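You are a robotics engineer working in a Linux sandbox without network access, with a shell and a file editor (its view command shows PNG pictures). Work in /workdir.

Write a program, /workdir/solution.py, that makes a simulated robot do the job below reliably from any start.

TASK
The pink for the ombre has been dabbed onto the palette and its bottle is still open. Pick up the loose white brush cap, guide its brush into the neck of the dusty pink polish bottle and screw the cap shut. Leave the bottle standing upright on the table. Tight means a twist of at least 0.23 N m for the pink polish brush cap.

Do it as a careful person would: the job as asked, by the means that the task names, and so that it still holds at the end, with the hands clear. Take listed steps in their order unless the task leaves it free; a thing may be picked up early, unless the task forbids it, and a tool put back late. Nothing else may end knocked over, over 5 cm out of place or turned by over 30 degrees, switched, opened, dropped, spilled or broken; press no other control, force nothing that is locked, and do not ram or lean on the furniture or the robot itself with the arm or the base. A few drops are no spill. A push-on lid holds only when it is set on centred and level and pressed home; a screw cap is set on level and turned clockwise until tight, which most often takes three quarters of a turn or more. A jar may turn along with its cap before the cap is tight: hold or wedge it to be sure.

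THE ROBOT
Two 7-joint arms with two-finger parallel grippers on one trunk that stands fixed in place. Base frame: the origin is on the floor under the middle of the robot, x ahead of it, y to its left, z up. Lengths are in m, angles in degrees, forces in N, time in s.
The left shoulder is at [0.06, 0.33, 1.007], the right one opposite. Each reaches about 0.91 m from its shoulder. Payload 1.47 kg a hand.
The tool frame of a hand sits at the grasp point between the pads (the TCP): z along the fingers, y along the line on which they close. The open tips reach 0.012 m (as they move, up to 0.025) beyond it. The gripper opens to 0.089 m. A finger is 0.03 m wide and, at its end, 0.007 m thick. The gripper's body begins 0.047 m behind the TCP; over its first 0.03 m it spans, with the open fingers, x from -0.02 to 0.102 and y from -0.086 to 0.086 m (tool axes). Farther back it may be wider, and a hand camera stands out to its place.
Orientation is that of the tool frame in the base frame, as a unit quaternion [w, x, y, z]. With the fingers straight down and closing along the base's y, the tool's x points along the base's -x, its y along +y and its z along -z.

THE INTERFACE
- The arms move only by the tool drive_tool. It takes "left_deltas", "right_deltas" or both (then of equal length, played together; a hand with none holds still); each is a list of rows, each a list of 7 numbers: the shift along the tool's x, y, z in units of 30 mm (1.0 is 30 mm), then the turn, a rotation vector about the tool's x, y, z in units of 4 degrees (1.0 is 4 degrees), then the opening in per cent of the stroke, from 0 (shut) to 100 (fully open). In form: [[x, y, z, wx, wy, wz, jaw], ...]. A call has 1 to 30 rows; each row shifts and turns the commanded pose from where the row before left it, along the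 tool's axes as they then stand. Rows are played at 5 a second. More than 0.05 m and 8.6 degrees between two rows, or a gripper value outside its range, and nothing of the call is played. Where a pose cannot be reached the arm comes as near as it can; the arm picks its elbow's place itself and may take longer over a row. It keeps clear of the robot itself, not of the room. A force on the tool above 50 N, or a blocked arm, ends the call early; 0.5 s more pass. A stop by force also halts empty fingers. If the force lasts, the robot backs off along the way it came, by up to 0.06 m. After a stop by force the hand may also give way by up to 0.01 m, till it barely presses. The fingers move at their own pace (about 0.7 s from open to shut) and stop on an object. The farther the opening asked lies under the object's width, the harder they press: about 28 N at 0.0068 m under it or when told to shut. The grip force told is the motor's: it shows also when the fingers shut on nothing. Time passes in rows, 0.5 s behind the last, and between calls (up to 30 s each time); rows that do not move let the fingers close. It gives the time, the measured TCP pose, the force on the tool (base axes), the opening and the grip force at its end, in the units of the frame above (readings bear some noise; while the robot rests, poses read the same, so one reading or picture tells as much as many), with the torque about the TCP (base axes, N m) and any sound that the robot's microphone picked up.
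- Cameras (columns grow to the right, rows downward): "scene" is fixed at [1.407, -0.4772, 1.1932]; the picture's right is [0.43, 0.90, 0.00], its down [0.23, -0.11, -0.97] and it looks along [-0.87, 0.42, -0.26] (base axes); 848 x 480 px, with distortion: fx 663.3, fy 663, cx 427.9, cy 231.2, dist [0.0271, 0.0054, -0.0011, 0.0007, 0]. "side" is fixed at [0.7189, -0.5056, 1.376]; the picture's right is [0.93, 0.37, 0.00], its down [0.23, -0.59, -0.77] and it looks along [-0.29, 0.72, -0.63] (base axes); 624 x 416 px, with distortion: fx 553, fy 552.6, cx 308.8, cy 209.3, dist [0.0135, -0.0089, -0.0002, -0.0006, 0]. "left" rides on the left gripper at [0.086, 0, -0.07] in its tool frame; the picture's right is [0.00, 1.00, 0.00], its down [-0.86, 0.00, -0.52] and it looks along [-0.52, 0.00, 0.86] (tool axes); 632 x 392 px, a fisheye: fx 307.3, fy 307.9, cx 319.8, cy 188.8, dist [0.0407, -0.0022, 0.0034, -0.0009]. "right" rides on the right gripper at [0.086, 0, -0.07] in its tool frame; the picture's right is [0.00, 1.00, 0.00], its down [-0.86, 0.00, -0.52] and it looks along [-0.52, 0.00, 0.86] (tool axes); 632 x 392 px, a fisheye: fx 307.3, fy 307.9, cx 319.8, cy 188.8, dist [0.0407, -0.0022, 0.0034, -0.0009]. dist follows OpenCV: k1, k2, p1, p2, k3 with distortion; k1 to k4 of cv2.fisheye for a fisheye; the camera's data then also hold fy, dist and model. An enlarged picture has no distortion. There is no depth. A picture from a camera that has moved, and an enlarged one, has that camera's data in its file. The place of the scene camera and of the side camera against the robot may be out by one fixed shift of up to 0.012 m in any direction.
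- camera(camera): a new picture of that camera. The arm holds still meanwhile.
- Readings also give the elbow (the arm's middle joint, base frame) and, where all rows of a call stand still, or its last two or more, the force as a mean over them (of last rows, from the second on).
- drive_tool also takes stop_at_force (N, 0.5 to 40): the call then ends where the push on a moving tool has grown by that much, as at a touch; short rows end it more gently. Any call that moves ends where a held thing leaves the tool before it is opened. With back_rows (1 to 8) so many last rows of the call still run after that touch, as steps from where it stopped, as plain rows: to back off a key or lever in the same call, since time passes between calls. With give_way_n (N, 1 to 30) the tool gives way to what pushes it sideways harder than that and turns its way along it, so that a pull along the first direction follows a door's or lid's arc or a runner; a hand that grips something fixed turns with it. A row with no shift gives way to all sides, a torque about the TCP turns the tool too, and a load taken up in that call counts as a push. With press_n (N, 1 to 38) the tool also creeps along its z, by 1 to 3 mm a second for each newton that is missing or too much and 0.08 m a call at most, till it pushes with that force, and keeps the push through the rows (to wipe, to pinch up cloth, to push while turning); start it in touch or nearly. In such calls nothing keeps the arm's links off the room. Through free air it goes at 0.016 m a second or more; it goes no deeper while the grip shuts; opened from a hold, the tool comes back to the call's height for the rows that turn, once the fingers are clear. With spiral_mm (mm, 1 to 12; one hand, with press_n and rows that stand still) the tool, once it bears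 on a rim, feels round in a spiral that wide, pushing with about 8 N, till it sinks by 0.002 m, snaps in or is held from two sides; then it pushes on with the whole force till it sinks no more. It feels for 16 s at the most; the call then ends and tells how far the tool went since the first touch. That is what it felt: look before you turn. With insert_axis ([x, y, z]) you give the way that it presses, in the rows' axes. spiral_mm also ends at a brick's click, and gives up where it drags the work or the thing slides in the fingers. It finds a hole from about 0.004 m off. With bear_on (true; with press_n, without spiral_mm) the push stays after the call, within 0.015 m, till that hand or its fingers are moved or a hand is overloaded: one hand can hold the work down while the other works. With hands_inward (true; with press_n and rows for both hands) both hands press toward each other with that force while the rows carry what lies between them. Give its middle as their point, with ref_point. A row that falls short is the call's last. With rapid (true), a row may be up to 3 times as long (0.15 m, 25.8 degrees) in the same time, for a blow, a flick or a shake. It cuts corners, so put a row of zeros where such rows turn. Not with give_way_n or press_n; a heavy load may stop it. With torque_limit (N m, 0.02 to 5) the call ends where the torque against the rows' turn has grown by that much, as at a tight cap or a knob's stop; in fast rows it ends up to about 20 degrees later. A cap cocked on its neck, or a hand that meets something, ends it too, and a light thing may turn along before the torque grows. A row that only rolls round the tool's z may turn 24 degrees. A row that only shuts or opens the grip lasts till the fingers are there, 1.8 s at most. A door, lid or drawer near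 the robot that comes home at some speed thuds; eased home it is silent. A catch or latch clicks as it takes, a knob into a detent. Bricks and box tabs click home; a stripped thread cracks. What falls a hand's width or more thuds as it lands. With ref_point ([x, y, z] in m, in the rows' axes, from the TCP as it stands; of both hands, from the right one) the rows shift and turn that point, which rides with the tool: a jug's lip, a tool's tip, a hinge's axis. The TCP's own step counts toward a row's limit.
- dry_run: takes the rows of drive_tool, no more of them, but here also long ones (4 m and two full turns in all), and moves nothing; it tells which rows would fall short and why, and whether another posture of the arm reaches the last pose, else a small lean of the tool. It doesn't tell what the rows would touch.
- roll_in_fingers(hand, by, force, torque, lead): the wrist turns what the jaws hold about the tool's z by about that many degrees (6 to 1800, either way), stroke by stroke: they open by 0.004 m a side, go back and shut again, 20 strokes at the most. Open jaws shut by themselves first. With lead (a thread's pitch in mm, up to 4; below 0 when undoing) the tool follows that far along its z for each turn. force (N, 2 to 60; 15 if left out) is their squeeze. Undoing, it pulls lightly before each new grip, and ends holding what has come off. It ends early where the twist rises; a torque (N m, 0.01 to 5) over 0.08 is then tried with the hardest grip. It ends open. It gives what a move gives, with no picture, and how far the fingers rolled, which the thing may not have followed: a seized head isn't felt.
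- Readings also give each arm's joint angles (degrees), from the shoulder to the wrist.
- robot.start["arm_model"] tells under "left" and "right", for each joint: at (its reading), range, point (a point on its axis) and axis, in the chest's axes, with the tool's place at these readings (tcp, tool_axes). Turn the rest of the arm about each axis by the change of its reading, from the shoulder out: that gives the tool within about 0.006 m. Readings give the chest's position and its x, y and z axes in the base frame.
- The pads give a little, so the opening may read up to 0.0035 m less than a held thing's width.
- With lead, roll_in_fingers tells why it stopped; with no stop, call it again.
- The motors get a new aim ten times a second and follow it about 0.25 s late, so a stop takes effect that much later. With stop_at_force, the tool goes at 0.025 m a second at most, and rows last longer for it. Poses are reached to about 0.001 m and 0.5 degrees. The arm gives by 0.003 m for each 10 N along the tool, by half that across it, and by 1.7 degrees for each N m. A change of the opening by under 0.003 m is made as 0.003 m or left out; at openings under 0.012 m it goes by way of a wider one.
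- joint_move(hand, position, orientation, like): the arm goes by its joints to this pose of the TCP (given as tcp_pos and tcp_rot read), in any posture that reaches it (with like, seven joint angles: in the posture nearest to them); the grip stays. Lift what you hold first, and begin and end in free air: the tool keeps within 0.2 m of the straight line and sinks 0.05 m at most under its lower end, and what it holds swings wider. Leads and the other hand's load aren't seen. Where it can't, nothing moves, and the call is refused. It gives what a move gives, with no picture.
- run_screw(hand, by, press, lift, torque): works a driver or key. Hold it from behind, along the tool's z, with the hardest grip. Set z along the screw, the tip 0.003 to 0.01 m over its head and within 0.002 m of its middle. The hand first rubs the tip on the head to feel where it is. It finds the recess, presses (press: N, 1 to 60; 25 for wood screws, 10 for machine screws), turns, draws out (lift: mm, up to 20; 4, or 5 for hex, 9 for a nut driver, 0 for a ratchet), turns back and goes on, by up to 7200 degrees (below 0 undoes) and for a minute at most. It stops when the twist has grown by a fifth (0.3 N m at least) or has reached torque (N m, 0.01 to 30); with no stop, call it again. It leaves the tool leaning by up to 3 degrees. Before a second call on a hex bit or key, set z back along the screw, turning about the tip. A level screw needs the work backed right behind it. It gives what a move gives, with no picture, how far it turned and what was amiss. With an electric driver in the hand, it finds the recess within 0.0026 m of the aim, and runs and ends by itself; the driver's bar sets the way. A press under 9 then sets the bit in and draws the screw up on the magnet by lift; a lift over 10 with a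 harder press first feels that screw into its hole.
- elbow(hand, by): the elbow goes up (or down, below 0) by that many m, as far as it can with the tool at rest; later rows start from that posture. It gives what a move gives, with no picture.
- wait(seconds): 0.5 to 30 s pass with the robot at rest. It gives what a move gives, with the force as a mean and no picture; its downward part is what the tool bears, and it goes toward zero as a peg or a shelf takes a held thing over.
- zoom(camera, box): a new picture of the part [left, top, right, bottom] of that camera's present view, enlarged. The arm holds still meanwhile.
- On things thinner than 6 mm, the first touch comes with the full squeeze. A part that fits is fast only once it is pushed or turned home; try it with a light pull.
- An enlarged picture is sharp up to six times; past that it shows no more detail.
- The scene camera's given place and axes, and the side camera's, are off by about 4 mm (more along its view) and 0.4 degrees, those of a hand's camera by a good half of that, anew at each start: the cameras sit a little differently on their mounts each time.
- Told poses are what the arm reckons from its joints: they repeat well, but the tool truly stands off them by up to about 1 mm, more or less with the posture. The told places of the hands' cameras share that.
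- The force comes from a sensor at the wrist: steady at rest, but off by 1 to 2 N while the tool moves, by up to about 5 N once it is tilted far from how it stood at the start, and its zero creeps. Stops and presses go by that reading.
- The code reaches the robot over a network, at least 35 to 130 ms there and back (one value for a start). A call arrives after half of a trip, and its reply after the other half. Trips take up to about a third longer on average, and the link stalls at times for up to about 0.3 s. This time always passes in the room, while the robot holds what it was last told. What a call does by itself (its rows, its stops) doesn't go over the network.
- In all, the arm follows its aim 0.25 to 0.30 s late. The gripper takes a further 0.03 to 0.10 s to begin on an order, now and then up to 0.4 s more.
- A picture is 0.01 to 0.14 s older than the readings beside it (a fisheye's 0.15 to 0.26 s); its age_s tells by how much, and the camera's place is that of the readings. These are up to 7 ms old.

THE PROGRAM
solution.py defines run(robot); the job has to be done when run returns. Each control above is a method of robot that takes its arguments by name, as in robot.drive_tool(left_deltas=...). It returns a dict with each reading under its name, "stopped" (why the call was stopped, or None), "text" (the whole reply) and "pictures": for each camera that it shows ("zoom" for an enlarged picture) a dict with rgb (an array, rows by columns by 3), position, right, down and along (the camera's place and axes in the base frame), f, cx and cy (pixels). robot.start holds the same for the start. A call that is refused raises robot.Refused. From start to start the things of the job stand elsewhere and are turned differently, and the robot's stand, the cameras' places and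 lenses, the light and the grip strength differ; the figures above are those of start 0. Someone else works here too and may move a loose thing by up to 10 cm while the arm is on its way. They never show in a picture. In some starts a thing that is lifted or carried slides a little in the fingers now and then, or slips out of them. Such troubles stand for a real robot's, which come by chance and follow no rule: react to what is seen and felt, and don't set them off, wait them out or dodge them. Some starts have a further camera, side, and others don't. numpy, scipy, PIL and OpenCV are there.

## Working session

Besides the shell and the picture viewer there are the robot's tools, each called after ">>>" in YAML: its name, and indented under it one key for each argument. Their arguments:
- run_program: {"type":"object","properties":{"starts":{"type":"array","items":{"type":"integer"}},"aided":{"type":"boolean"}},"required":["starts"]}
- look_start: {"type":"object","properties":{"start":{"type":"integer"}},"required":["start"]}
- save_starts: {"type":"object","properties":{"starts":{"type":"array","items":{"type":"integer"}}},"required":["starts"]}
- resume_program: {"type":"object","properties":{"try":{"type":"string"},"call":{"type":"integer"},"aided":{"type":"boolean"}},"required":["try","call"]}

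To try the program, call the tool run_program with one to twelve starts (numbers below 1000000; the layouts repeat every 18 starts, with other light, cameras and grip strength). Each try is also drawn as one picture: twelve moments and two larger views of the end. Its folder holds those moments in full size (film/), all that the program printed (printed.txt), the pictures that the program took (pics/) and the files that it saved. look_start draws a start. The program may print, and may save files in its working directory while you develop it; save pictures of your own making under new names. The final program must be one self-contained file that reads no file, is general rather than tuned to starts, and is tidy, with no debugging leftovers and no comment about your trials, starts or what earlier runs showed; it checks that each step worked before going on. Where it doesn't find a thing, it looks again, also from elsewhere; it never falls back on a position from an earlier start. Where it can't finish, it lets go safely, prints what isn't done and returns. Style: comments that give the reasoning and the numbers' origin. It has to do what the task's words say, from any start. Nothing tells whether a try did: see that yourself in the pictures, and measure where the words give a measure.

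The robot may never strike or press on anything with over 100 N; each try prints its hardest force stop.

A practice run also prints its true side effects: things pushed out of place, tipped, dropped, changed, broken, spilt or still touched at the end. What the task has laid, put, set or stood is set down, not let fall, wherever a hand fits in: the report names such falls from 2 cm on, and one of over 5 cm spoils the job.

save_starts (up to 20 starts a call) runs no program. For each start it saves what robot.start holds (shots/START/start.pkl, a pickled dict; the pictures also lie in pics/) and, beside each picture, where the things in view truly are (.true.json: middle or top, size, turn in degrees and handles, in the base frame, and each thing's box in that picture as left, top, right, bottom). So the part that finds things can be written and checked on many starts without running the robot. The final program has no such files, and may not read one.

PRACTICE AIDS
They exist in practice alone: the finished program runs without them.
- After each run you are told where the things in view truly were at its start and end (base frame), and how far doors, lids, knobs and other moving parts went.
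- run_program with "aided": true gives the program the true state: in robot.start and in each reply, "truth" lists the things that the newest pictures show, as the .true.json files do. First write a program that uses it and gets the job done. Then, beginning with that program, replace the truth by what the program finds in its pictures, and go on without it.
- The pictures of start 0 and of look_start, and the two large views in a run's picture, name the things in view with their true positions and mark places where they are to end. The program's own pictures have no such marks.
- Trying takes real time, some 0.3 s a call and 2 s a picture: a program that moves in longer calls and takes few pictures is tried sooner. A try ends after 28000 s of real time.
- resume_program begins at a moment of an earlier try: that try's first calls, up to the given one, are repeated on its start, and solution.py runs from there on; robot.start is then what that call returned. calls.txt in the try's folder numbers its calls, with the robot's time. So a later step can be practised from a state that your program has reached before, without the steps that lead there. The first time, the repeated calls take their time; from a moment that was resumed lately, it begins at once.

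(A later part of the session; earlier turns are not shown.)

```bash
            slack = self.left.twist_about(self.foot)
            right.grip(0.0)
        raise Trouble("the cap did not get tight")

    def leave_cap(self):
        right = self.right
        right.grip(0.045)
        right.shift(-0.05 * right.aim[1][:, 2], step=0.01)

    # ---- all of it

    def do(self):
        views = [View(picture) for picture in self.robot.start["pictures"].values()]
        self.foot = bottle_in_any(views)
        self.right.opening = self.CAP_OPENING
        self.right.go(np.array([0.52, -0.32, 1.0]), attitude(90, PICK_DIP))
        self.take_bottle(self.foot)
        home = self.foot.copy(), heading_of(self.left.aim[1][:, 2])
        fetched = abs(home[1] - HOLD_HEADING) > 1
        if fetched:
            self.carry_bottle(np.append(np.clip(self.foot[:2], WORK_LOW, WORK_HIGH), self.foot[2]), HOLD_HEADING)
            if not self.close_on_bottle(self.foot, HOLD_HEADING):
                raise Trouble("lost the bottle")
        mouth_seen = mouth_in(self.left.look_at(self.foot + BOTTLE_HEIGHT * UP, 0.016), self.foot)
        if mouth_seen is None:
            raise Trouble("no mouth")
        self.take_cap()
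        self.hang_brush()
        mouth = self.aim_brush(mouth_seen)
        self.set_cap_on(mouth)
        print("tight", self.screw_cap())
        self.leave_cap()
        self.right.look_at(self.foot + 0.04 * UP, 0.045)
        self.right.shift(np.array([-0.03, -0.12, 0.08]))
        if fetched:
            self.carry_bottle(*home)
        self.leave_bottle()
        self.left.look_at(self.foot + 0.04 * UP, 0.06)


def run(robot):
    job = Job(robot)
    try:
        job.do()
    except Trouble as trouble:
        print("Not done:", trouble)
E
cat > dev/wrap.py <<'E'


# ======== dev logging only
import functools, sys
np.set_printoptions(suppress=True,precision=4,linewidth=200)
_T={}; _log=[]
def _note(*a):
    with open('dev.log','a') as f: print(*a,file=f)
def _truth():
    return ' '.join(f"{k.split()[-1]}={_T[k]['centre']} yaw {_T[k].get('yaw')} tilt {_T[k].get('tilt')}" for k in ('pink polish bottle','pink polish brush cap') if k in _T)
class _R:
    def __init__(s,r): s.r=r; s.start=r.start; s.Refused=r.Refused; s.n=0; s.see(r.start)
    def see(s,d):
        for t in d.get('truth',[]) or []: _T[t['name']]=t
    def __getattr__(s,k):
        def f(**kw):
            d=getattr(s.r,k)(**kw); s.n+=1; s.see(d)
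            if k=='drive_tool':
                h='left' if 'left_deltas' in kw else 'right'
                extra=[l for l in d['text'].split('\n') if not l.startswith(('left','right','chest','t:'))]
                _note(f"  #{s.n} t={d['t']} {h} n={len(kw[h+'_deltas'])} p={d[h+'_tcp_pos']} F={d[h+'_ft_force']} w={d[h+'_gripper_width']} g={d[h+'_grasp_force']} q={np.round(d[h+'_joint angles']).astype(int)}",*extra)
            elif k in('zoom','camera'): _note(f"  #{s.n} {k} {kw.get('camera')} {_truth()}")
            else: _note(f"  #{s.n} {k} {d['text'][:400]!r}")
            return d
        return f
def _w(name):
    g=globals()[name]
    @functools.wraps(g)
    def f(*a,**k):
        r=g(*a,**k); _note(name,'->',r); return r
    globals()[name]=f
for _n in ('bottle_in_any','mouth_in','neck_in','lying_cap_in','held_brush_in','reckon'): _w(_n)
def _wm(name):
    g=getattr(Job,name)
    def f(s,*a,**k):
        _note('>',name)
        try: r=g(s,*a,**k)
        except Trouble as e: _note('<',name,'TROUBLE',e); raise
        _note('<',name,r[0] if name=='see_bottle' else '' if name=='look_at_brush' else r,'foot',s.foot); return r
    setattr(Job,name,f)
for _n,_v in list(vars(Job).items()):
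    if callable(_v) and not isinstance(_v,staticmethod) and not _n.startswith('_') and not _n.endswith('_pose') and not _n.startswith('holds'): _wm(_n)
_run=run
def run(robot): _run(_R(robot))
E
cat > dev/mk.sh <<'E'
cd /workdir; cat dev/main.py dev/wrap.py > solution.py; python3 -m py_compile solution.py
E
sh dev/mk.sh
cat > dev/t1.py <<'E'
import sys,pickle,json,glob,time; sys.path.insert(0,'/workdir/dev')
from main import *
np.set_printoptions(suppress=True,precision=0,linewidth=200)
for s in sorted(int(x.split('/')[-1]) for x in glob.glob('/workdir/shots/*')):
    d=pickle.load(open(f'/workdir/shots/{s}/start.pkl','rb'))
    B=[t for f in glob.glob(f'/workdir/shots/{s}/pics/*.true.json') for t in json.load(open(f))['things'] if t['name']=='pink polish bottle'][0]['centre']; B=np.array([B[0],B[1],0.76])
    t=time.time(); V={k:View(p) for k,p in d['pictures'].items()}
    r=bottle_in_any(list(V.values()))
    print(s,None if r is None else (r-B)*1000,round(time.time()-t,2),{k:[str((f-B)*1000) for f in bottles_in(v)] for k,v in V.items()})
E
python3 dev/t1.py
```

```text
0 [-0.  1. -2.] 0.08 {'scene': ['[-61.  48. -31.]'], 'right': ['[ 19.  23. -31.]'], 'left': ['[ 11.  -5. -18.]'], 'side': ['[-13.  41. -42.]']}
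1 [ 0.  6. -1.] 0.08 {'scene': ['[-20.  33. -17.]'], 'right': [], 'left': ['[ 23.  -6. -23.]'], 'side': ['[-22.  -2. -34.]']}
2 [ 0.  0. -5.] 0.05 {'scene': ['[ -2.  31. -25.]'], 'right': [], 'left': ['[ 16.  -8. -18.]'], 'side': ['[ -4.   4. -26.]']}
3 [-1. -3. -5.] 0.05 {'scene': ['[ -5.  22. -20.]'], 'right': [], 'left': ['[ 23. -10. -28.]'], 'side': ['[-16. -10. -26.]']}
4 [-3. -1.  3.] 0.05 {'scene': ['[-34.  16.  -1.]'], 'right': ['[ 16.  13. -23.]'], 'left': ['[ 12.  -2. -21.]'], 'side': ['[-57.  31. -78.]']}
5 [ 0. -4. -4.] 0.05 {'scene': ['[-31. -20. -28.]'], 'right': ['[ 13.  12. -26.]'], 'left': ['[  7.  -5. -15.]'], 'side': ['[-15.   9. -38.]']}
6 [-2.  2. -4.] 0.06 {'scene': ['[-17. -24. -25.]'], 'right': [], 'left': ['[ 44.  -5. -40.]'], 'side': ['[-16.  12. -40.]']}
7 [-1. -3. -5.] 0.06 {'scene': ['[-19.  30. -16.]'], 'right': ['[ 21.  19. -26.]'], 'left': ['[ 22.  -5. -32.]'], 'side': ['[ -8. -10. -18.]']}
8 [-3.  1. -5.] 0.05 {'scene': ['[-16. -29. -22.]'], 'right': ['[ 19.  20. -35.]'], 'left': ['[ 10. -10. -26.]'], 'side': ['[-42.  -2. -64.]']}
9 [-2. -1. -3.] 0.05 {'scene': ['[-23. -50. -37.]'], 'right': ['[  6.   8. -17.]'], 'left': ['[  7.  -7. -17.]'], 'side': ['[-37. -17. -33.]']}
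10 [-1. -1. -2.] 0.05 {'scene': ['[-37. -15. -16.]'], 'right': ['[  3.  14. -19.]'], 'left': ['[  7.  -7. -12.]'], 'side': ['[-15.  11. -32.]']}
11 [-5.  3. -0.] 0.06 {'scene': ['[ 24. -17. -15.]'], 'right': ['[ 23.  27. -24.]'], 'left': ['[ 29.  -4. -33.]'], 'side': ['[-31.  14. -45.]']}
12 [-1. -1. -3.] 0.06 {'scene': ['[-28.   3. -14.]'], 'right': ['[ 22.  22. -29.]'], 'left': ['[ 28.   3. -29.]'], 'side': ['[  5.  47. -59.]']}
13 [  4.  -1. -11.] 0.05 {'scene': ['[ -1.   8. -24.]'], 'right': ['[ 35.  25. -33.]'], 'left': ['[ 41.  -3. -43.]'], 'side': ['[ -7. -11. -23.]']}
14 [-3.  1.  0.] 0.05 {'scene': ['[-16. -16. -15.]'], 'right': [], 'left': ['[ 28. -14. -26.]'], 'side': ['[-15.   8. -31.]']}
15 [-2.  2. -6.] 0.06 {'scene': ['[-28.   2. -28.]'], 'right': ['[ 11.   7. -28.]'], 'left': ['[  4.  -7. -11.]'], 'side': ['[-25.  40. -43.]']}
16 [-0. -3. -1.] 0.05 {'scene': ['[-14. -29. -11.]'], 'right': ['[ 17.  17. -24.]'], 'left': ['[  6.  -8. -13.]'], 'side': ['[-25.  10. -30.]']}
17 [-3. -0. -3.] 0.06 {'scene': ['[ 15. -20. -18.]'], 'right': ['[ 16.  17. -26.]'], 'left': ['[ 11.  -4. -26.]'], 'side': ['[-73. -12. -95.]']}
```

```bash
cd /workdir && cat dev/mk.sh && cat dev/wrap.py && wc -l dev/main.py
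```

```text
cd /workdir; cat dev/main.py dev/wrap.py > solution.py; python3 -m py_compile solution.py


# ======== dev logging only
import functools, sys
np.set_printoptions(suppress=True,precision=4,linewidth=200)
_T={}; _log=[]
def _note(*a):
    with open('dev.log','a') as f: print(*a,file=f)
def _truth():
    return ' '.join(f"{k.split()[-1]}={_T[k]['centre']} yaw {_T[k].get('yaw')} tilt {_T[k].get('tilt')}" for k in ('pink polish bottle','pink polish brush cap') if k in _T)
class _R:
    def __init__(s,r): s.r=r; s.start=r.start; s.Refused=r.Refused; s.n=0; s.see(r.start)
    def see(s,d):
        for t in d.get('truth',[]) or []: _T[t['name']]=t
    def __getattr__(s,k):
        def f(**kw):
            d=getattr(s.r,k)(**kw); s.n+=1; s.see(d)
            if k=='drive_tool':
                h='left' if 'left_deltas' in kw else 'right'
                extra=[l for l in d['text'].split('\n') if not l.startswith(('left','right','chest','t:'))]
                _note(f"  #{s.n} t={d['t']} {h} n={len(kw[h+'_deltas'])} p={d[h+'_tcp_pos']} F={d[h+'_ft_force']} w={d[h+'_gripper_width']} g={d[h+'_grasp_force']} q={np.round(d[h+'_joint angles']).astype(int)}",*extra)
            elif k in('zoom','camera'): _note(f"  #{s.n} {k} {kw.get('camera')} {_truth()}")
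            else: _note(f"  #{s.n} {k} {d['text'][:400]!r}")
            return d
        return f
def _w(name):
    g=globals()[name]
    @functools.wraps(g)
    def f(*a,**k):
        r=g(*a,**k); _note(name,'->',r); return r
    globals()[name]=f
for _n in ('bottle_in_any','mouth_in','neck_in','lying_cap_in','held_brush_in','reckon'): _w(_n)
def _wm(name):
    g=getattr(Job,name)
    def f(s,*a,**k):
        _note('>',name)
        try: r=g(s,*a,**k)
        except Trouble as e: _note('<',name,'TROUBLE',e); raise
        _note('<',name,r[0] if name=='see_bottle' else '' if name=='look_at_brush' else r,'foot',s.foot); return r
    setattr(Job,name,f)
for _n,_v in list(vars(Job).items()):
    if callable(_v) and not isinstance(_v,staticmethod) and not _n.startswith('_') and not _n.endswith('_pose') and not _n.startswith('holds'): _wm(_n)
_run=run
def run(robot): _run(_R(robot))
760 dev/main.py
```

```bash
cd /workdir && sed -n 1,480p dev/main.py
```

```text
"""Screw the loose white brush cap onto the open pink polish bottle.

The left hand holds the bottle low on its body, standing on the table. The right
hand takes the lying cap at a slant, rolls half a turn so that the brush hangs
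down, aims it with both hand cameras, sets the cap on and turns it in strokes
about the bottle's axis. The left wrist's sensor, which is at rest, reads the twist.

Lengths are in m, angles in degrees, forces in N, all in the base frame.
"""
from collections import namedtuple

import cv2
import numpy as np
from scipy.optimize import least_squares, minimize
from scipy.spatial.transform import Rotation

UP = np.array([0.0, 0.0, 1.0])

# The things' shapes, measured in enlarged pictures.
BOTTLE_HEIGHT = 0.055
BOTTLE_PROFILE = ((0.001, 0.0145), (0.004, 0.0156), (0.029, 0.0156), (0.036, 0.0147),  # (height,
                  (0.039, 0.0135), (0.042, 0.0100), (0.044, 0.0058), (0.053, 0.0058))  # pink radius)
MOUTH_RADIUS = 0.0045
CAP_RADIUS = 0.0118
CAP_TOP = 0.0675        # from the brush's tip to the cap's closed end
CAP_RIM = 0.0345        # from the brush's tip to the cap's rim
BRISTLES = 0.0137       # the pink end of the brush; a black ferrule of 7 mm follows it
TIP_RADIUS = 0.0015
PITCH = 0.0027          # the cap sinks 3.3 mm in its turn and a quarter

# The gripper. Its fingers swing on links, so their tips advance as they shut.
STROKE = 0.089
HALF_FINGER = 0.015
LEFT_SHOULDER = np.array([0.06, 0.33])

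# A hand's attitude is a heading (where the fingers point, seen from above; 0 is
# ahead, 90 to the left) and a dip below the level.
HOLD_HEADING, HOLD_DIP = -75, 25  # flat, yet the gripper's body clears the table
PICK_DIP = 40                     # half a roll later the brush hangs down at a dip of 50
STROKE_FROM, STROKE_TO = 116, 52  # headings between which the hands clear each other
WORK_LOW, WORK_HIGH = np.array([0.40, -0.08]), np.array([0.58, 0.08])  # both arms reach that here

TIGHT = 0.23            # N m, from the task
TWIST_AIM = 0.33        # room for the sensor's 0.03, and short of the 0.4 at which the pads slip


class Trouble(Exception):
    """A step did not work out; the text says which."""


# ---------------------------------------------------------------- geometry

def unit(vector):
    return vector / np.linalg.norm(vector)


def turned(axis, degrees):
    return Rotation.from_rotvec(np.asarray(axis) * np.radians(degrees)).as_matrix()


def level(heading):
    return np.array([np.cos(np.radians(heading)), np.sin(np.radians(heading)), 0.0])


def heading_of(vector):
    return np.degrees(np.arctan2(vector[1], vector[0]))


def attitude(heading, dip, camera_up=True):
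    """Tool axes (as columns) with the pads side by side and the camera above or below."""
    cos, sin = np.cos(np.radians(dip)), np.sin(np.radians(dip))
    z = level(heading) * cos - UP * sin
    x = (UP * cos + level(heading) * sin) * (1 if camera_up else -1)
    return np.column_stack([x, np.cross(z, x), z])


def tip_reach(opening):
    """How far the tips lie beyond the TCP: 12 mm when open, 25 mm when shut."""
    return np.sqrt(0.0547 ** 2 - (0.035 - (STROKE - opening) / 2) ** 2) - 0.030


def low_corner(opening):
    """The fingers' corner that is nearest the table while the camera is up (tool axes)."""
    return np.array([-HALF_FINGER, 0.0, tip_reach(opening)])


def circle(radius, count):
    angles = np.linspace(0, 2 * np.pi, count, endpoint=False)
    return radius * np.column_stack([np.cos(angles), np.sin(angles), np.zeros(count)])


def meeting_point(lines):
    """The point nearest to all (origin, direction) lines, and how far it misses them."""
    across = [np.eye(3) - np.outer(d, d) for _, d in lines]
    point = np.linalg.solve(sum(across), sum(a @ o for a, (o, _) in zip(across, lines)))
    return point, max(np.linalg.norm(a @ (point - o)) for a, (o, _) in zip(across, lines))


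BOTTLE_SKIN = np.vstack([circle(radius, 36) + height * UP for height, radius in BOTTLE_PROFILE])


# ---------------------------------------------------------------- pictures

class View:
    """A picture with its camera's model and its colours freed of the camera's cast."""

    def __init__(self, picture):
        self.position = np.asarray(picture["position"], float)
        self.axes = np.array([unit(np.asarray(picture[k], float)) for k in ("right", "down", "along")])
        self.focal = np.array([picture["f"], picture.get("fy", picture["f"])])
        self.centre = np.array([picture["cx"], picture["cy"]])
        self.dist = np.asarray(picture.get("dist", np.zeros(5)), float)
        self.fisheye = picture.get("model") == "fisheye"
        self.size = np.array(picture["rgb"].shape[1::-1])
        # Table, walls and robot are white or grey, so the brighter part of any picture is neutral.
        rgb = cv2.GaussianBlur(picture["rgb"].astype(np.float32), (0, 0), 0.8)
        pixels = rgb[::4, ::4].reshape(-1, 3)
        unclipped = pixels[pixels.max(axis=1) < 250]
        pixels = unclipped if len(unclipped) > len(pixels) / 10 else pixels
        bright = pixels.min(axis=1)
        white = np.median(pixels[bright >= np.percentile(bright, 60)], axis=0)
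        red, green, blue = np.moveaxis(rgb / np.maximum(white, 1), 2, 0)
        self.brightness = green
        # The polish reads 0.12 to 0.2 here, anything grey under 0.03. Its blue lies a little
        # over its green, which parts it from wood, brass and copper.
        self.redness = (red - green) / (red + green + 0.1)
        self.blueness = (blue - green) / (red + green + 0.1)

    def project(self, points):
        local = (np.atleast_2d(points) - self.position) @ self.axes.T
        if self.fisheye:
            radius = np.hypot(local[:, 0], local[:, 1]) + 1e-12
            angle = np.arctan2(radius, local[:, 2])
            flat = local[:, :2] * (angle * np.polyval([*self.dist[::-1], 1], angle ** 2) / radius)[:, None]
        else:
            flat = cv2.projectPoints(local, np.zeros(3), np.zeros(3), np.eye(3), self.dist)[0][:, 0]
        return self.centre + self.focal * flat

    def rays(self, pixels):
        flat = (np.atleast_2d(pixels) - self.centre) / self.focal
        if self.fisheye:
            radius = angle = np.linalg.norm(flat, axis=1) + 1e-12
            for _ in range(10):
                angle = radius / np.polyval([*self.dist[::-1], 1], angle ** 2)
            local = np.column_stack([flat * (np.sin(angle) / radius)[:, None], np.cos(angle)])
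        else:
            flat = cv2.undistortPoints(flat[:, None], np.eye(3), self.dist)[:, 0]
            local = np.column_stack([flat, np.ones(len(flat))])
        return (local / np.linalg.norm(local, axis=1, keepdims=True)) @ self.axes

    def on_plane(self, pixels, point, normal):
        rays = self.rays(pixels)
        return self.position + rays * ((point - self.position) @ normal / (rays @ normal))[:, None]

    def sample(self, image, points):
        """The image's values where these points appear; 0 outside of it."""
        at = self.project(points).astype(np.float32)
        return cv2.remap(image, at[None], None, cv2.INTER_LINEAR)[0]

    def pink_blobs(self, least=25):
        """The pixels of each pink patch, highlights filled in, that the frame doesn't cut."""
        mask = ((self.redness > 0.07) & (self.blueness > -0.01)).astype(np.uint8)
        mask = cv2.morphologyEx(mask, cv2.MORPH_CLOSE, np.ones((3, 3), np.uint8))
        for outline in cv2.findContours(mask, cv2.RETR_EXTERNAL, cv2.CHAIN_APPROX_SIMPLE)[0]:
            corner, extent = np.reshape(cv2.boundingRect(outline), (2, 2))
            if cv2.contourArea(outline) < least or corner.min() < 1 or (corner + extent >= self.size).any():
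                continue
            patch = np.zeros(extent[::-1], np.uint8)
            cv2.drawContours(patch, [outline - corner], -1, 1, cv2.FILLED)
            pixels = np.argwhere(patch)[:, ::-1] + corner
            if 0.085 < np.median(self.redness[pixels[:, 1], pixels[:, 0]]) < 0.26:  # redder: another polish
                yield pixels


def bottles_in(view):
    """The foot of each pink patch that has the upright bottle's shape, best match first.

    The patch's width gives the range and its upper end the height. Its lower end only serves
    as a check, since glass seen from above mirrors the table and loses its colour.
    """
    found = []
    for pixels in view.pink_blobs(least=60):
        rays = view.rays(pixels)
        ahead = unit(rays.mean(axis=0))
        side = unit(np.cross(ahead, UP))
        frame = np.array([side, np.cross(side, ahead)])
        seen = rays @ frame.T / (rays @ ahead)[:, None]
        low, high = seen.min(axis=0), seen.max(axis=0)
        width = high[0] - low[0] + 0.5 / view.focal[0]
        distance, shift = 2 * BOTTLE_PROFILE[1][1] / width, np.zeros(2)
        if not 0.06 < distance < 2.0:
            continue
        for _ in range(5):
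            foot = view.position + distance * (ahead + shift @ frame) - 0.03 * UP
            skin = foot + BOTTLE_SKIN - view.position
            model = skin @ frame.T / (skin @ ahead)[:, None]
            shift += [(low[0] + high[0] - model[:, 0].min() - model[:, 0].max()) / 2, high[1] - model[:, 1].max()]
            distance *= np.ptp(model[:, 0]) / width
        hull = cv2.convexHull(view.project(foot + BOTTLE_SKIN).astype(np.float32))
        filled = len(pixels) / cv2.contourArea(hull)
        tall = (high[1] - low[1]) / np.ptp(model[:, 1])
        body = np.vstack([foot + height * UP + across * side
                          for height in (0.024, 0.030, 0.036) for across in (-0.010, -0.005, 0, 0.005, 0.010)])
        pink = np.mean(view.sample(view.redness, body) > 0.07)
        in_reach = 0.3 < foot[0] < 1.0 and abs(foot[1]) < 0.55 and 0.55 < foot[2] < 0.95
        if in_reach and 0.6 < filled < 1.1 and 0.7 < tall < 1.15 and pink > 0.75:
            found.append((abs(filled - 0.88) + abs(tall - 0.95), foot))
    return [foot for _, foot in sorted(found, key=lambda entry: entry[0])]


def bottle_in_any(views):
    """The bottle's foot by the most cameras that agree on it, or None."""
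    middle = 0.03 * UP
    sightings = [(view, foot + middle) for view in views for foot in bottles_in(view)]
    best, votes = None, 0
    for view, point in sightings:
        lines = {view: (view.position, unit(point - view.position))}
        for other, guess in sightings:
            line = (other.position, unit(guess - other.position))
            if other in lines or abs(line[1] @ lines[view][1]) > 0.98:
                continue
            # The fixed cameras may be 12 mm out, and a range from a few pixels' width by a fifth.
            crossing, miss = meeting_point([lines[view], line])
            if miss < 0.015 and all(np.linalg.norm(crossing - p) < 0.2 * np.linalg.norm(p - v.position)
                                    for v, p in ((view, point), (other, guess))):
                lines[other] = line
        if len(lines) > votes:
            votes = len(lines)
            best = (meeting_point(list(lines.values()))[0] if votes > 1 else point) - middle
    return best


def mouth_in(view, foot):
    """The middle of the bottle's mouth, seen from above, or None if the bottle is not open.

    The lip looks pink and the wall just inside of it grey, so the mouth is the level circle
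    of the known size across which the redness falls most.
    """
    guess = foot + BOTTLE_HEIGHT * UP
    outer, inner = circle(MOUTH_RADIUS + 0.0002, 60), circle(MOUTH_RADIUS - 0.0002, 60)
    basis = np.array([[1.0, 0, 0], [0, 1.0, 0], unit(guess - view.position)]) / 1000

    def flatness(millimetres):
        middle = guess + np.asarray(millimetres) @ basis
        fall = view.sample(view.redness, middle + outer) - view.sample(view.redness, middle + inner)
        return -np.clip(fall, -0.1, 0.1).mean()

    steps = np.arange(-3, 3.1, 0.3)
    start = min(((x, y, far) for x in steps for y in steps for far in (-4, 0, 4)), key=flatness)
    simplex = start + np.vstack([np.zeros(3), np.diag([0.2, 0.2, 2.0])])
    fit = minimize(flatness, start, method="Nelder-Mead", options={"initial_simplex": simplex, "xatol": 0.01})
    return guess + fit.x @ basis if fit.fun < -0.04 else None


def neck_in(view, foot):
    """A point of the neck's middle line, from a view from the side, or None.

    Only its bearing from the camera is measured; it is put at the range of the expected foot.
    """
    neck = foot + 0.048 * UP
    facing = unit((neck - view.position) * [1, 1, 0])
    side = np.cross(facing, UP)
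    for pixels in sorted(view.pink_blobs(least=500), key=len, reverse=True):
        points = view.on_plane(pixels, neck, facing) - neck
        points = points[np.abs(points @ side) < 0.014]
        rows = []
        for height in np.arange(-0.006, 0.008, 0.0005):
            across = points[np.abs(points[:, 2] - height) < 0.00025] @ side
            if len(across) and 0.0095 < np.ptp(across) < 0.0145:
                rows.append((across.min() + across.max()) / 2)
        if len(rows) >= 6:
            return neck + np.median(rows) * side
    return None


def streaks_in(view, point, normal):
    """Each pink patch of the bristles' size in a plane: (middle, direction, its ends' distances)."""
    for pixels in view.pink_blobs():
        points = view.on_plane(pixels, point, normal)
        middle = points.mean(axis=0)
        directions = np.linalg.svd(points - middle, full_matrices=False)[2]
        along, across = ((points - middle) @ directions[:2].T).T
        if 0.7 * BRISTLES < np.ptp(along) < 1.4 * BRISTLES and np.ptp(across) < 0.45 * np.ptp(along):
            yield middle, directions[0], along.max()
            yield middle, -directions[0], -along.min()


def lying_cap_in(view, table):
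    """The tip of the lying cap's brush and the way it points, or None.

    The white cap hardly shows on the white table. Its pink bristles do, and the black ferrule
    behind them tells them from other pink things and tells which end is which.
    """
    best, most = None, 0.25
    for middle, way, end in streaks_in(view, (table + CAP_RADIUS) * UP, UP):
        tip, side = middle + end * way, np.cross(way, UP)

        def shade(near, far, across):
            line = tip - np.outer(np.linspace(near, far, 6), way) + across * side
            return np.median(view.sample(view.brightness, line))

        ferrule, stem = shade(0.0155, 0.0195, 0), shade(0.024, 0.031, 0)
        around = min(shade(0.0155, 0.0195, 0.004), shade(0.0155, 0.0195, -0.004), stem)
        body = tip - np.outer(np.linspace(CAP_RIM + 0.004, CAP_TOP - 0.004, 8), way)
        white = np.median(np.abs(view.sample(view.redness, body))) < 0.04 \
            and np.median(view.sample(view.brightness, body)) > 0.45
        contrast = 1 - ferrule / max(around, 0.01)
        if white and contrast > most:
            best, most = (tip, way), contrast
    return best


def held_brush_in(view, tip, way):
    """The brush near where it is expected: the middle of its round end and its direction, or None.

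    Both lie in a plane through the expected brush, so only their look from the camera counts.
    """
    normal = unit(np.cross(np.cross(way, tip - view.position), way))
    slant = abs(unit(tip - view.position) @ normal)  # seen aslant, the round end's outline reaches farther
    found = [(middle + (end - TIP_RADIUS / slant) * direction, direction)
             for middle, direction, end in streaks_in(view, tip, normal) if direction @ way > 0.8]
    found = [entry for entry in found if np.linalg.norm(entry[0] - tip) < 0.02]
    return min(found, key=lambda entry: np.linalg.norm(entry[0] - tip), default=None)


Look = namedtuple("Look", "position rotation left_eye left_brush right_eye right_brush neck")


def reckon(looks, mouth_seen, tip, way, table):
    """Fit the brush in the right hand (tool axes) and the mouth (base frame) to all looks.

    Each camera's place is out by some 2 mm, as much as the brush may miss by, so those errors
    are fitted too. Every term is divided by its likely error. Gives tip, way, mouth and misfit.
    """
    def sideways(point, eye, seen):
        return np.cross(point - eye, unit(seen))

    def misfits(x):
        end, direction, mouth, left_error, right_error = x[:3], unit(x[3:6]), x[6:9], x[9:12], x[12:15]
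        eye = looks[0].left_eye
        terms = [left_error / 0.003, right_error / 0.002, [(np.linalg.norm(x[3:6]) - 1) / 0.01],
                 (end - tip) / 0.02, (direction - way) / 0.3,
                 [end[1] / 0.001, direction[1] / 0.02],  # the pads hold the cap in their middle plane
                 [(mouth[2] - table - BOTTLE_HEIGHT) / 0.0015],
                 (mouth - left_error - mouth_seen) / 0.0015,
                 sideways(mouth, eye + left_error, mouth_seen - eye) / 0.0001]
        for look, wobble in zip(looks, x[15:].reshape(-1, 3)):
            # The tool stands a little off its reading, differently in each posture. The aim
            # starts from the last one, so that one sets the frame.
            terms.append(wobble / (0.00005 if look is looks[-1] else 0.0004))
            point = look.position + wobble + look.rotation @ end
            right_eye = look.right_eye + wobble + look.rotation @ right_error
            for told, true, (seen, line) in ((look.left_eye, look.left_eye + left_error, look.left_brush),
                                             (look.right_eye, right_eye, look.right_brush)):
                terms.append(sideways(point, true, seen - told) / 0.0002)
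                terms.append([unit(np.cross(seen - told, line)) @ look.rotation @ direction / 0.008])
            if look.neck is not None:
                terms.append([unit(np.cross(look.neck - look.right_eye, UP)) @ (mouth - right_eye) / 0.0002])
        return np.concatenate(terms)

    start = np.concatenate([tip - TIP_RADIUS * way, way, mouth_seen, np.zeros(6 + 3 * len(looks))])
    fit = least_squares(misfits, start, x_scale=0.001)
    way = unit(fit.x[3:6])
    return fit.x[:3] + TIP_RADIUS * way, way, fit.x[6:9], np.abs(fit.fun).max()


# ---------------------------------------------------------------- the arms

class Arm:
    """One arm. Rows move the commanded pose, so that is kept here beside the measured one."""

    def __init__(self, robot, readings, side):
        self.robot, self.readings, self.side = robot, readings, side
        self.aim = self.pose
        self.opening = min(self.read("gripper_width"), STROKE)
        self.lens = View(robot.start["pictures"][side])
        position, rotation = self.pose
        self.mount = (self.lens.position - position) @ rotation, self.lens.axes @ rotation

    def read(self, name):
        value = self.readings[f"{self.side}_{name}"]
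        return np.array(value, float) if np.ndim(value) else value

    @property
    def pose(self):
        w, x, y, z = self.read("tcp_rot")
        return self.read("tcp_pos"), Rotation.from_quat([x, y, z, w]).as_matrix()

    def rows(self, poses):
        """The rows that lead from the commanded pose through these poses."""
        return [[*map(float, (to - at) @ axes / 0.03),
                 *map(float, Rotation.from_matrix(axes.T @ next_axes).as_rotvec(degrees=True) / 4),
                 100 * self.opening / STROKE]
                for (at, axes), (to, next_axes) in zip([self.aim, *poses], poses)]

    def follow(self, poses, **options):
        """Drive through the poses. Gives why that ended early, or None."""
        for first in range(0, len(poses), 30):
            part = poses[first:first + 30]
            reply = self.robot.drive_tool(**{f"{self.side}_deltas": self.rows(part)}, **options)
            self.readings.update(reply)
            if reply["stopped"]:
                self.aim = self.pose
                return reply["stopped"]
            self.aim = part[-1]
        return None

    def line(self, position, rotation=None, step=0.025, turn=7, start=None):
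        """Poses along the straight way to a pose, at most a step and a turn apart."""
        at, axes = start or self.aim
        spin = np.zeros(3) if rotation is None else Rotation.from_matrix(axes.T @ rotation).as_rotvec(degrees=True)
        count = int(max(np.linalg.norm(position - at) / step, np.linalg.norm(spin) / turn)) + 1
        return [(at + (position - at) * part, axes @ turned(spin, part)) for part in np.arange(1, count + 1) / count]

    def go(self, position, rotation=None, step=0.025):
        """Move through free air; anything but arriving is trouble."""
        stopped = self.follow(self.line(position, rotation, step))
        if stopped or np.linalg.norm(self.pose[0] - position) > 0.006:
            raise Trouble(f"the {self.side} hand did not get to {np.round(position, 3)} ({stopped})")

    def shift(self, by, step=0.025):
        self.go(self.aim[0] + by, step=step)

    def feel(self, position, force=4, step=0.004, rotation=None):
        """Move slowly till something is touched; tells whether it was."""
        return bool(self.follow(self.line(position, rotation, step, turn=2), stop_at_force=force))

    def settle(self, position):
        """Poses are reached to a millimetre but read to a tenth, so correct by the reading."""
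        for _ in range(3):
            error = position - self.pose[0]
            if np.linalg.norm(error) < 0.0003:
                break
            self.shift(0.7 * error)

    def swing(self, pivot, degrees, rise=0.0, turn=4):
        """Turn the hand about the upright line through a point. Gives why that ended early, or None."""
        at, axes = self.aim
        count = int(np.ceil(abs(degrees) / turn))
        spins = [(turned(UP, degrees * part), rise * part) for part in np.arange(1, count + 1) / count]
        return self.follow([(pivot + spin @ (at - pivot) + lift * UP, spin @ axes) for spin, lift in spins])

    def grip(self, opening):
        """Open or shut the fingers; gives the opening at which they come to rest."""
        self.opening = opening
        self.follow([self.aim])
        self.follow([self.aim] * 2)
        return self.read("gripper_width")

    def twist_about(self, pivot):
        """The moment on the tool about the upright line through a point."""
        return (self.read("moment") + np.cross(self.pose[0] - pivot, self.read("ft_force")))[2]

    def zoom(self, middle, half):
        """An enlarged square of the camera's view, kept inside of its frame."""
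        half = int(min(half, self.lens.size[1] / 2 - 1))
        x, y = (int(v) for v in np.clip(middle, half, self.lens.size - half - 1))
        reply = self.robot.zoom(camera=self.side, box=[x - half, y - half, x + half, y + half])
        return View(reply["pictures"]["zoom"])

    def look_at(self, point, radius):
        """An enlarged picture of what lies within a radius of the point."""
        position, rotation = self.pose
        self.lens.position, self.lens.axes = position + rotation @ self.mount[0], self.mount[1] @ rotation.T
        half = self.lens.focal[0] * np.arctan(radius / np.linalg.norm(point - self.lens.position))
        return self.zoom(self.lens.project(point)[0], max(half, 50))  # 50: six times, the sharpest


# ---------------------------------------------------------------- the job

class Job:
    # The bottle's axis crosses the left fingers' middle line 11 mm behind their tips and 23 mm
    # over the table: the pads span the body, and stay under the right hand's fingers.
    HOLD_POINT = np.array([0.0, 0.0, tip_reach(0.032) - 0.011])
    HOLD_HEIGHT = 0.023
    HOLD_OPENING = 0.06
    CAP_OPENING = 0.036  # 6 mm a side: a finger fits between the cap and what lies next to it

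    def __init__(self, robot):
        self.robot = robot
```

```bash
cd /workdir && sed -n 480,760p dev/main.py
```

```text
        self.robot = robot
        self.readings = dict(robot.start)
        self.left, self.right = Arm(robot, self.readings, "left"), Arm(robot, self.readings, "right")
        self.foot = None      # where the bottle stands; its z is the table's
        self.brush = None     # tip and way of the held brush, in the right tool's axes

    # ---- the bottle

    def all_views(self):
        return [View(self.robot.camera(camera=name)["pictures"][name]) for name in self.robot.start["pictures"]]

    def hold_pose(self, foot, heading, back=0.0, above=0.0):
        rotation = attitude(heading, HOLD_DIP)
        point = foot + (self.HOLD_HEIGHT + above) * UP - back * level(heading)
        return point - rotation @ self.HOLD_POINT, rotation

    def see_bottle(self, foot, radius):
        feet = bottles_in(view := self.left.look_at(foot + 0.035 * UP, radius))
        return min(feet, key=lambda seen: np.linalg.norm(seen - foot), default=None), view

    def search_bottle(self):
        """Look with every camera, and with the left hand's from further places."""
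        for heading in (None, -20, -55, 10):
            if heading is not None:
                self.left.go(np.array([0.42, 0.18, 1.02]), attitude(heading - 25, 30))
            foot = bottle_in_any(self.all_views())
            if foot is not None:
                return foot
        raise Trouble("the pink bottle was not found")

    def take_bottle(self, foot):
        """Close the left hand on the standing bottle. Every stage looks anew, as it may be moved."""
        left = self.left
        for _ in range(8):
            if foot is None:
                foot = self.search_bottle()
            # Far out the wrist reaches only when it points near the line from the shoulder.
            heading = heading_of(foot[:2] - LEFT_SHOULDER) - 25 if self.needs_fetching(foot) else HOLD_HEADING
            left.opening = self.HOLD_OPENING
            left.go(*self.hold_pose(foot, heading, back=0.09, above=0.13))
            foot, _ = self.see_bottle(foot, 0.12)
            if foot is None:
                continue
            left.go(*self.hold_pose(foot, heading, back=0.02, above=0.065))
            seen, view = self.see_bottle(foot, 0.045)
            if seen is not None and np.linalg.norm(seen - foot) < 0.025 and self.straddle(seen, heading):
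                return
            left.shift(0.07 * UP)
            foot = seen
        raise Trouble("the left hand did not get hold of the bottle")

    def straddle(self, foot, heading):
        """Lower the open fingers beside the bottle till they touch the table, check and shut them."""
        left = self.left
        left.go(*self.hold_pose(foot, heading, above=0.06))
        touched = left.feel(self.hold_pose(foot, heading, above=-0.025)[0], force=3)
        position, rotation = left.pose
        table = (position + rotation @ low_corner(self.HOLD_OPENING))[2]
        if not touched or abs(table - foot[2]) > 0.012:  # that was not the table
            return False
        foot = np.append(foot[:2], table)
        left.go(*self.hold_pose(foot, heading))
        return self.close_on_bottle(foot, heading)

    def close_on_bottle(self, foot, heading):
        """With the bottle between the open fingers: centre them on it, shut them and check the width."""
        seen, view = self.see_bottle(foot, 0.04)
        if seen is None:
            return False
        shoulder = view.on_plane(view.project(seen + 0.04 * UP), foot + 0.04 * UP, UP)[0] - 0.04 * UP
        if np.linalg.norm(shoulder - foot) > 0.012:
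            return False
        self.left.go(*self.hold_pose(shoulder, heading), step=0.004)
        if not 0.028 < self.left.grip(0.0) < 0.038:
            self.left.grip(self.HOLD_OPENING)
            return False
        position, rotation = self.left.pose
        self.foot = np.append((position + rotation @ self.HOLD_POINT)[:2], foot[2])
        return True

    @staticmethod
    def needs_fetching(foot):
        return np.linalg.norm(np.clip(foot[:2], WORK_LOW, WORK_HIGH) - foot[:2]) > 0.035

    def carry_bottle(self, foot, heading):
        """Carry the bottle upright and low to another place, stand it there and let go."""
        left = self.left
        left.shift(0.012 * UP, step=0.004)
        left.follow(left.line(*self.hold_pose(foot, heading, above=0.012), step=0.012, turn=3))
        left.feel(left.aim[0] - 0.02 * UP, force=3, step=0.002)
        left.grip(self.HOLD_OPENING)
        position, rotation = left.pose
        self.foot = np.append((position + rotation @ self.HOLD_POINT)[:2], foot[2])

    def leave_bottle(self):
        left = self.left
        left.grip(self.HOLD_OPENING)
        back = -level(heading_of(left.aim[1][:, 2]))
        left.shift(0.05 * back + 0.02 * UP, step=0.01)
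        left.shift(0.05 * back + 0.10 * UP)

    # ---- the cap

    def park_right(self):
        self.right.opening = self.CAP_OPENING
        self.right.go(np.array([0.58, -0.32, max(self.foot[2] + 0.2, 0.9)]), attitude(90, PICK_DIP))

    def search_cap(self):
        """Go over the table in enlarged, overlapping squares from several places."""
        right, table = self.right, self.foot[2]
        right.opening = self.CAP_OPENING
        for x, y, heading in ((0.58, -0.32, 90), (0.50, -0.50, 70), (0.45, -0.20, 40)):
            right.go(np.array([x, y, table + 0.2]), attitude(heading, PICK_DIP))
            for across, down in ((0.64, 0.33), (0.36, 0.33), (0.64, 0.7), (0.36, 0.7), (0.85, 0.4), (0.15, 0.4)):
                cap = lying_cap_in(right.zoom(right.lens.size * [across, down], 115), table)
                if cap is not None:
                    return cap
        raise Trouble("the brush cap was not found")

    def pick_pose(self, tip, way, above=0.0):
        """The pads' low corners go 15 mm from the cap's closed end and 2 mm over the table."""
        rotation = attitude(heading_of(way), PICK_DIP)
        corner = np.append((tip - (CAP_TOP - 0.015) * way)[:2], self.foot[2] + 0.002 + above)
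        return corner - rotation @ low_corner(2 * CAP_RADIUS), rotation

    def take_cap(self):
        """Pick up the cap; the hand goes down only once two looks in a row agree."""
        right, table, cap = self.right, self.foot[2], None
        for _ in range(8):
            cap = cap or self.search_cap()
            right.opening = self.CAP_OPENING
            right.go(*self.pick_pose(*cap, above=0.09))
            cap = lying_cap_in(right.look_at(cap[0] - 0.03 * cap[1], 0.07), table)
            if cap is None:
                continue
            right.go(*self.pick_pose(*cap, above=0.035))
            seen = lying_cap_in(right.look_at(cap[0] - 0.03 * cap[1], 0.045), table)
            if seen is not None and np.linalg.norm(seen[0] - cap[0]) < 0.006:
                right.go(*self.pick_pose(*seen, above=0.03))
                goal = self.pick_pose(*seen)[0]
                right.feel(goal, force=4)
                if np.linalg.norm(right.pose[0] - goal) < 0.004 and 0.019 < right.grip(0.0) < 0.028:
                    position, rotation = right.pose
                    self.brush = (seen[0] - position) @ rotation * [1, 0, 1], seen[1] @ rotation
                    right.shift(0.09 * UP, step=0.012)
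                    return
                right.grip(self.CAP_OPENING)
            right.shift(0.07 * UP)
            cap = seen
        raise Trouble("the right hand did not get hold of the cap")

    def hanging_pose(self, tip, heading):
        """The right hand's pose that has the brush hang straight down with its tip at a point."""
        rotation = attitude(heading, 90 - PICK_DIP, camera_up=False)
        rotation = Rotation.align_vectors([-UP], [rotation @ self.brush[1]])[0].as_matrix() @ rotation
        return tip - rotation @ self.brush[0], rotation

    def hang_brush(self):
        """Roll the hand by half a turn, well clear of the bottle, in the sense its last joint allows."""
        place = self.foot + np.array([0.0, -0.15, 0.125])
        self.right.go(place, attitude(90, 45) @ turned(UP, 90))
        self.right.go(place, attitude(90, 90 - PICK_DIP, camera_up=False))

    def look_at_brush(self):
        position, rotation = self.right.pose
        tip, way = position + rotation @ self.brush[0], rotation @ self.brush[1]
        left_view = self.left.look_at(tip - 0.005 * way, 0.02)
        right_view = self.right.look_at((tip + self.foot + 0.052 * UP) / 2, 0.036)
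        seen = held_brush_in(left_view, tip, way), held_brush_in(right_view, tip, way)
        if any(entry is None for entry in seen):
            raise Trouble("the brush was not seen over the bottle")
        return Look(position, rotation, left_view.position, seen[0], right_view.position, seen[1],
                    neck_in(right_view, self.foot))

    def aim_brush(self, mouth_seen):
        """Find the brush's place in the fingers and the mouth's place, as the right arm reckons it.

        The first look has the two cameras well apart in heading, which shows the brush's lean.
        The second is from the heading at which the cap goes on. In both the brush hangs a
        little beyond and above the mouth, so that neither camera sees pink before pink.
        """
        looks, beyond = [], level(HOLD_HEADING)
        for heading, offset in ((STROKE_TO, 0.025 * beyond + 0.012 * UP), (STROKE_FROM, 0.015 * beyond + 0.02 * UP)):
            self.right.go(*self.hanging_pose(mouth_seen + offset, heading))
            looks.append(self.look_at_brush())
            tip, way, mouth, misfit = reckon(looks, mouth_seen, *self.brush, self.foot[2])
            self.brush = tip, way
        return mouth

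    def set_cap_on(self, mouth):
        """Lower the brush through the mouth and the cap down the neck to where its thread begins."""
        right = self.right
        position, rotation = self.hanging_pose(mouth + 0.005 * UP, STROKE_FROM)
        right.go(position, rotation, step=0.006)
        right.settle(position)

        def rim_depth():
            return position[2] - right.pose[0][2] - 0.005 - CAP_RIM

        blocked = right.feel(right.aim[0] - (0.005 + CAP_RIM - 0.003) * UP, force=3)
        if blocked:
            raise Trouble("the brush missed the mouth")
        right.settle(np.append(position[:2], right.pose[0][2]))
        right.feel(right.aim[0] - 0.015 * UP, force=4, step=0.001)
        print("rim depth", rim_depth())
        if rim_depth() < 0.005:
            # The bore has half a millimetre of play, so the rim may bear on the lip: feel it in.
            right.follow([right.aim] * 3, press_n=5, spiral_mm=2.5, insert_axis=[*map(float, -UP @ right.aim[1])])
            right.aim = right.pose
            print("rim depth after spiral", rim_depth())
        if rim_depth() < 0.005:
            raise Trouble("the cap did not go down the neck")

    def screw_cap(self):
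        """Turn the cap clockwise in strokes till the left hand feels it tight. Gives twist and turn."""
        right, total = self.right, 0.0
        position, rotation = right.pose
        pivot = position + rotation @ (self.brush[0] - 0.05 * self.brush[1])
        slack = self.left.twist_about(self.foot)
        while total < 900:
            done, twist, peak, stalled = 0.0, 0.0, 0.0, 0
            while done < STROKE_FROM - STROKE_TO:
                # At the seat the twist grows by 0.014 N m a degree, so a long step can't overshoot.
                step = min(16 if twist < 0.1 else 3, STROKE_FROM - STROKE_TO - done)
                right.swing(pivot, -step, rise=-PITCH * step / 360)
                done += step
                twist = slack - self.left.twist_about(self.foot)
                print("twist", total + done, round(twist, 3), self.left.read("ft_force"), self.right.read("ft_force"))
                stalled = stalled + 1 if TIGHT < twist < peak + 0.01 else 0
                peak = max(peak, twist)
                if twist > TWIST_AIM or stalled >= 4:
                    return peak, total + done
            total += done
            right.grip(self.CAP_OPENING)
            right.swing(pivot, done, rise=PITCH * done / 360, turn=8)
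            slack = self.left.twist_about(self.foot)
            right.grip(0.0)
        raise Trouble("the cap did not get tight")

    def leave_cap(self):
        right = self.right
        right.grip(0.045)
        right.shift(-0.05 * right.aim[1][:, 2], step=0.01)

    # ---- all of it

    def do(self):
        views = [View(picture) for picture in self.robot.start["pictures"].values()]
        self.foot = bottle_in_any(views)
        self.right.opening = self.CAP_OPENING
        self.right.go(np.array([0.52, -0.32, 1.0]), attitude(90, PICK_DIP))
        self.take_bottle(self.foot)
        home = self.foot.copy(), heading_of(self.left.aim[1][:, 2])
        fetched = abs(home[1] - HOLD_HEADING) > 1
        if fetched:
            self.carry_bottle(np.append(np.clip(self.foot[:2], WORK_LOW, WORK_HIGH), self.foot[2]), HOLD_HEADING)
            if not self.close_on_bottle(self.foot, HOLD_HEADING):
                raise Trouble("lost the bottle")
        mouth_seen = mouth_in(self.left.look_at(self.foot + BOTTLE_HEIGHT * UP, 0.016), self.foot)
        if mouth_seen is None:
            raise Trouble("no mouth")
        self.take_cap()
        self.hang_brush()
        mouth = self.aim_brush(mouth_seen)
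        self.set_cap_on(mouth)
        print("tight", self.screw_cap())
        self.leave_cap()
        self.right.look_at(self.foot + 0.04 * UP, 0.045)
        self.right.shift(np.array([-0.03, -0.12, 0.08]))
        if fetched:
            self.carry_bottle(*home)
        self.leave_bottle()
        self.left.look_at(self.foot + 0.04 * UP, 0.06)


def run(robot):
    job = Job(robot)
    try:
        job.do()
    except Trouble as trouble:
        print("Not done:", trouble)
```

```bash
cd /workdir && sh dev/mk.sh && ls runs
```

```text
002_start2
003_start0
004_start17
005_start17
006_start17
007_start17
008_start17
009_start17
```

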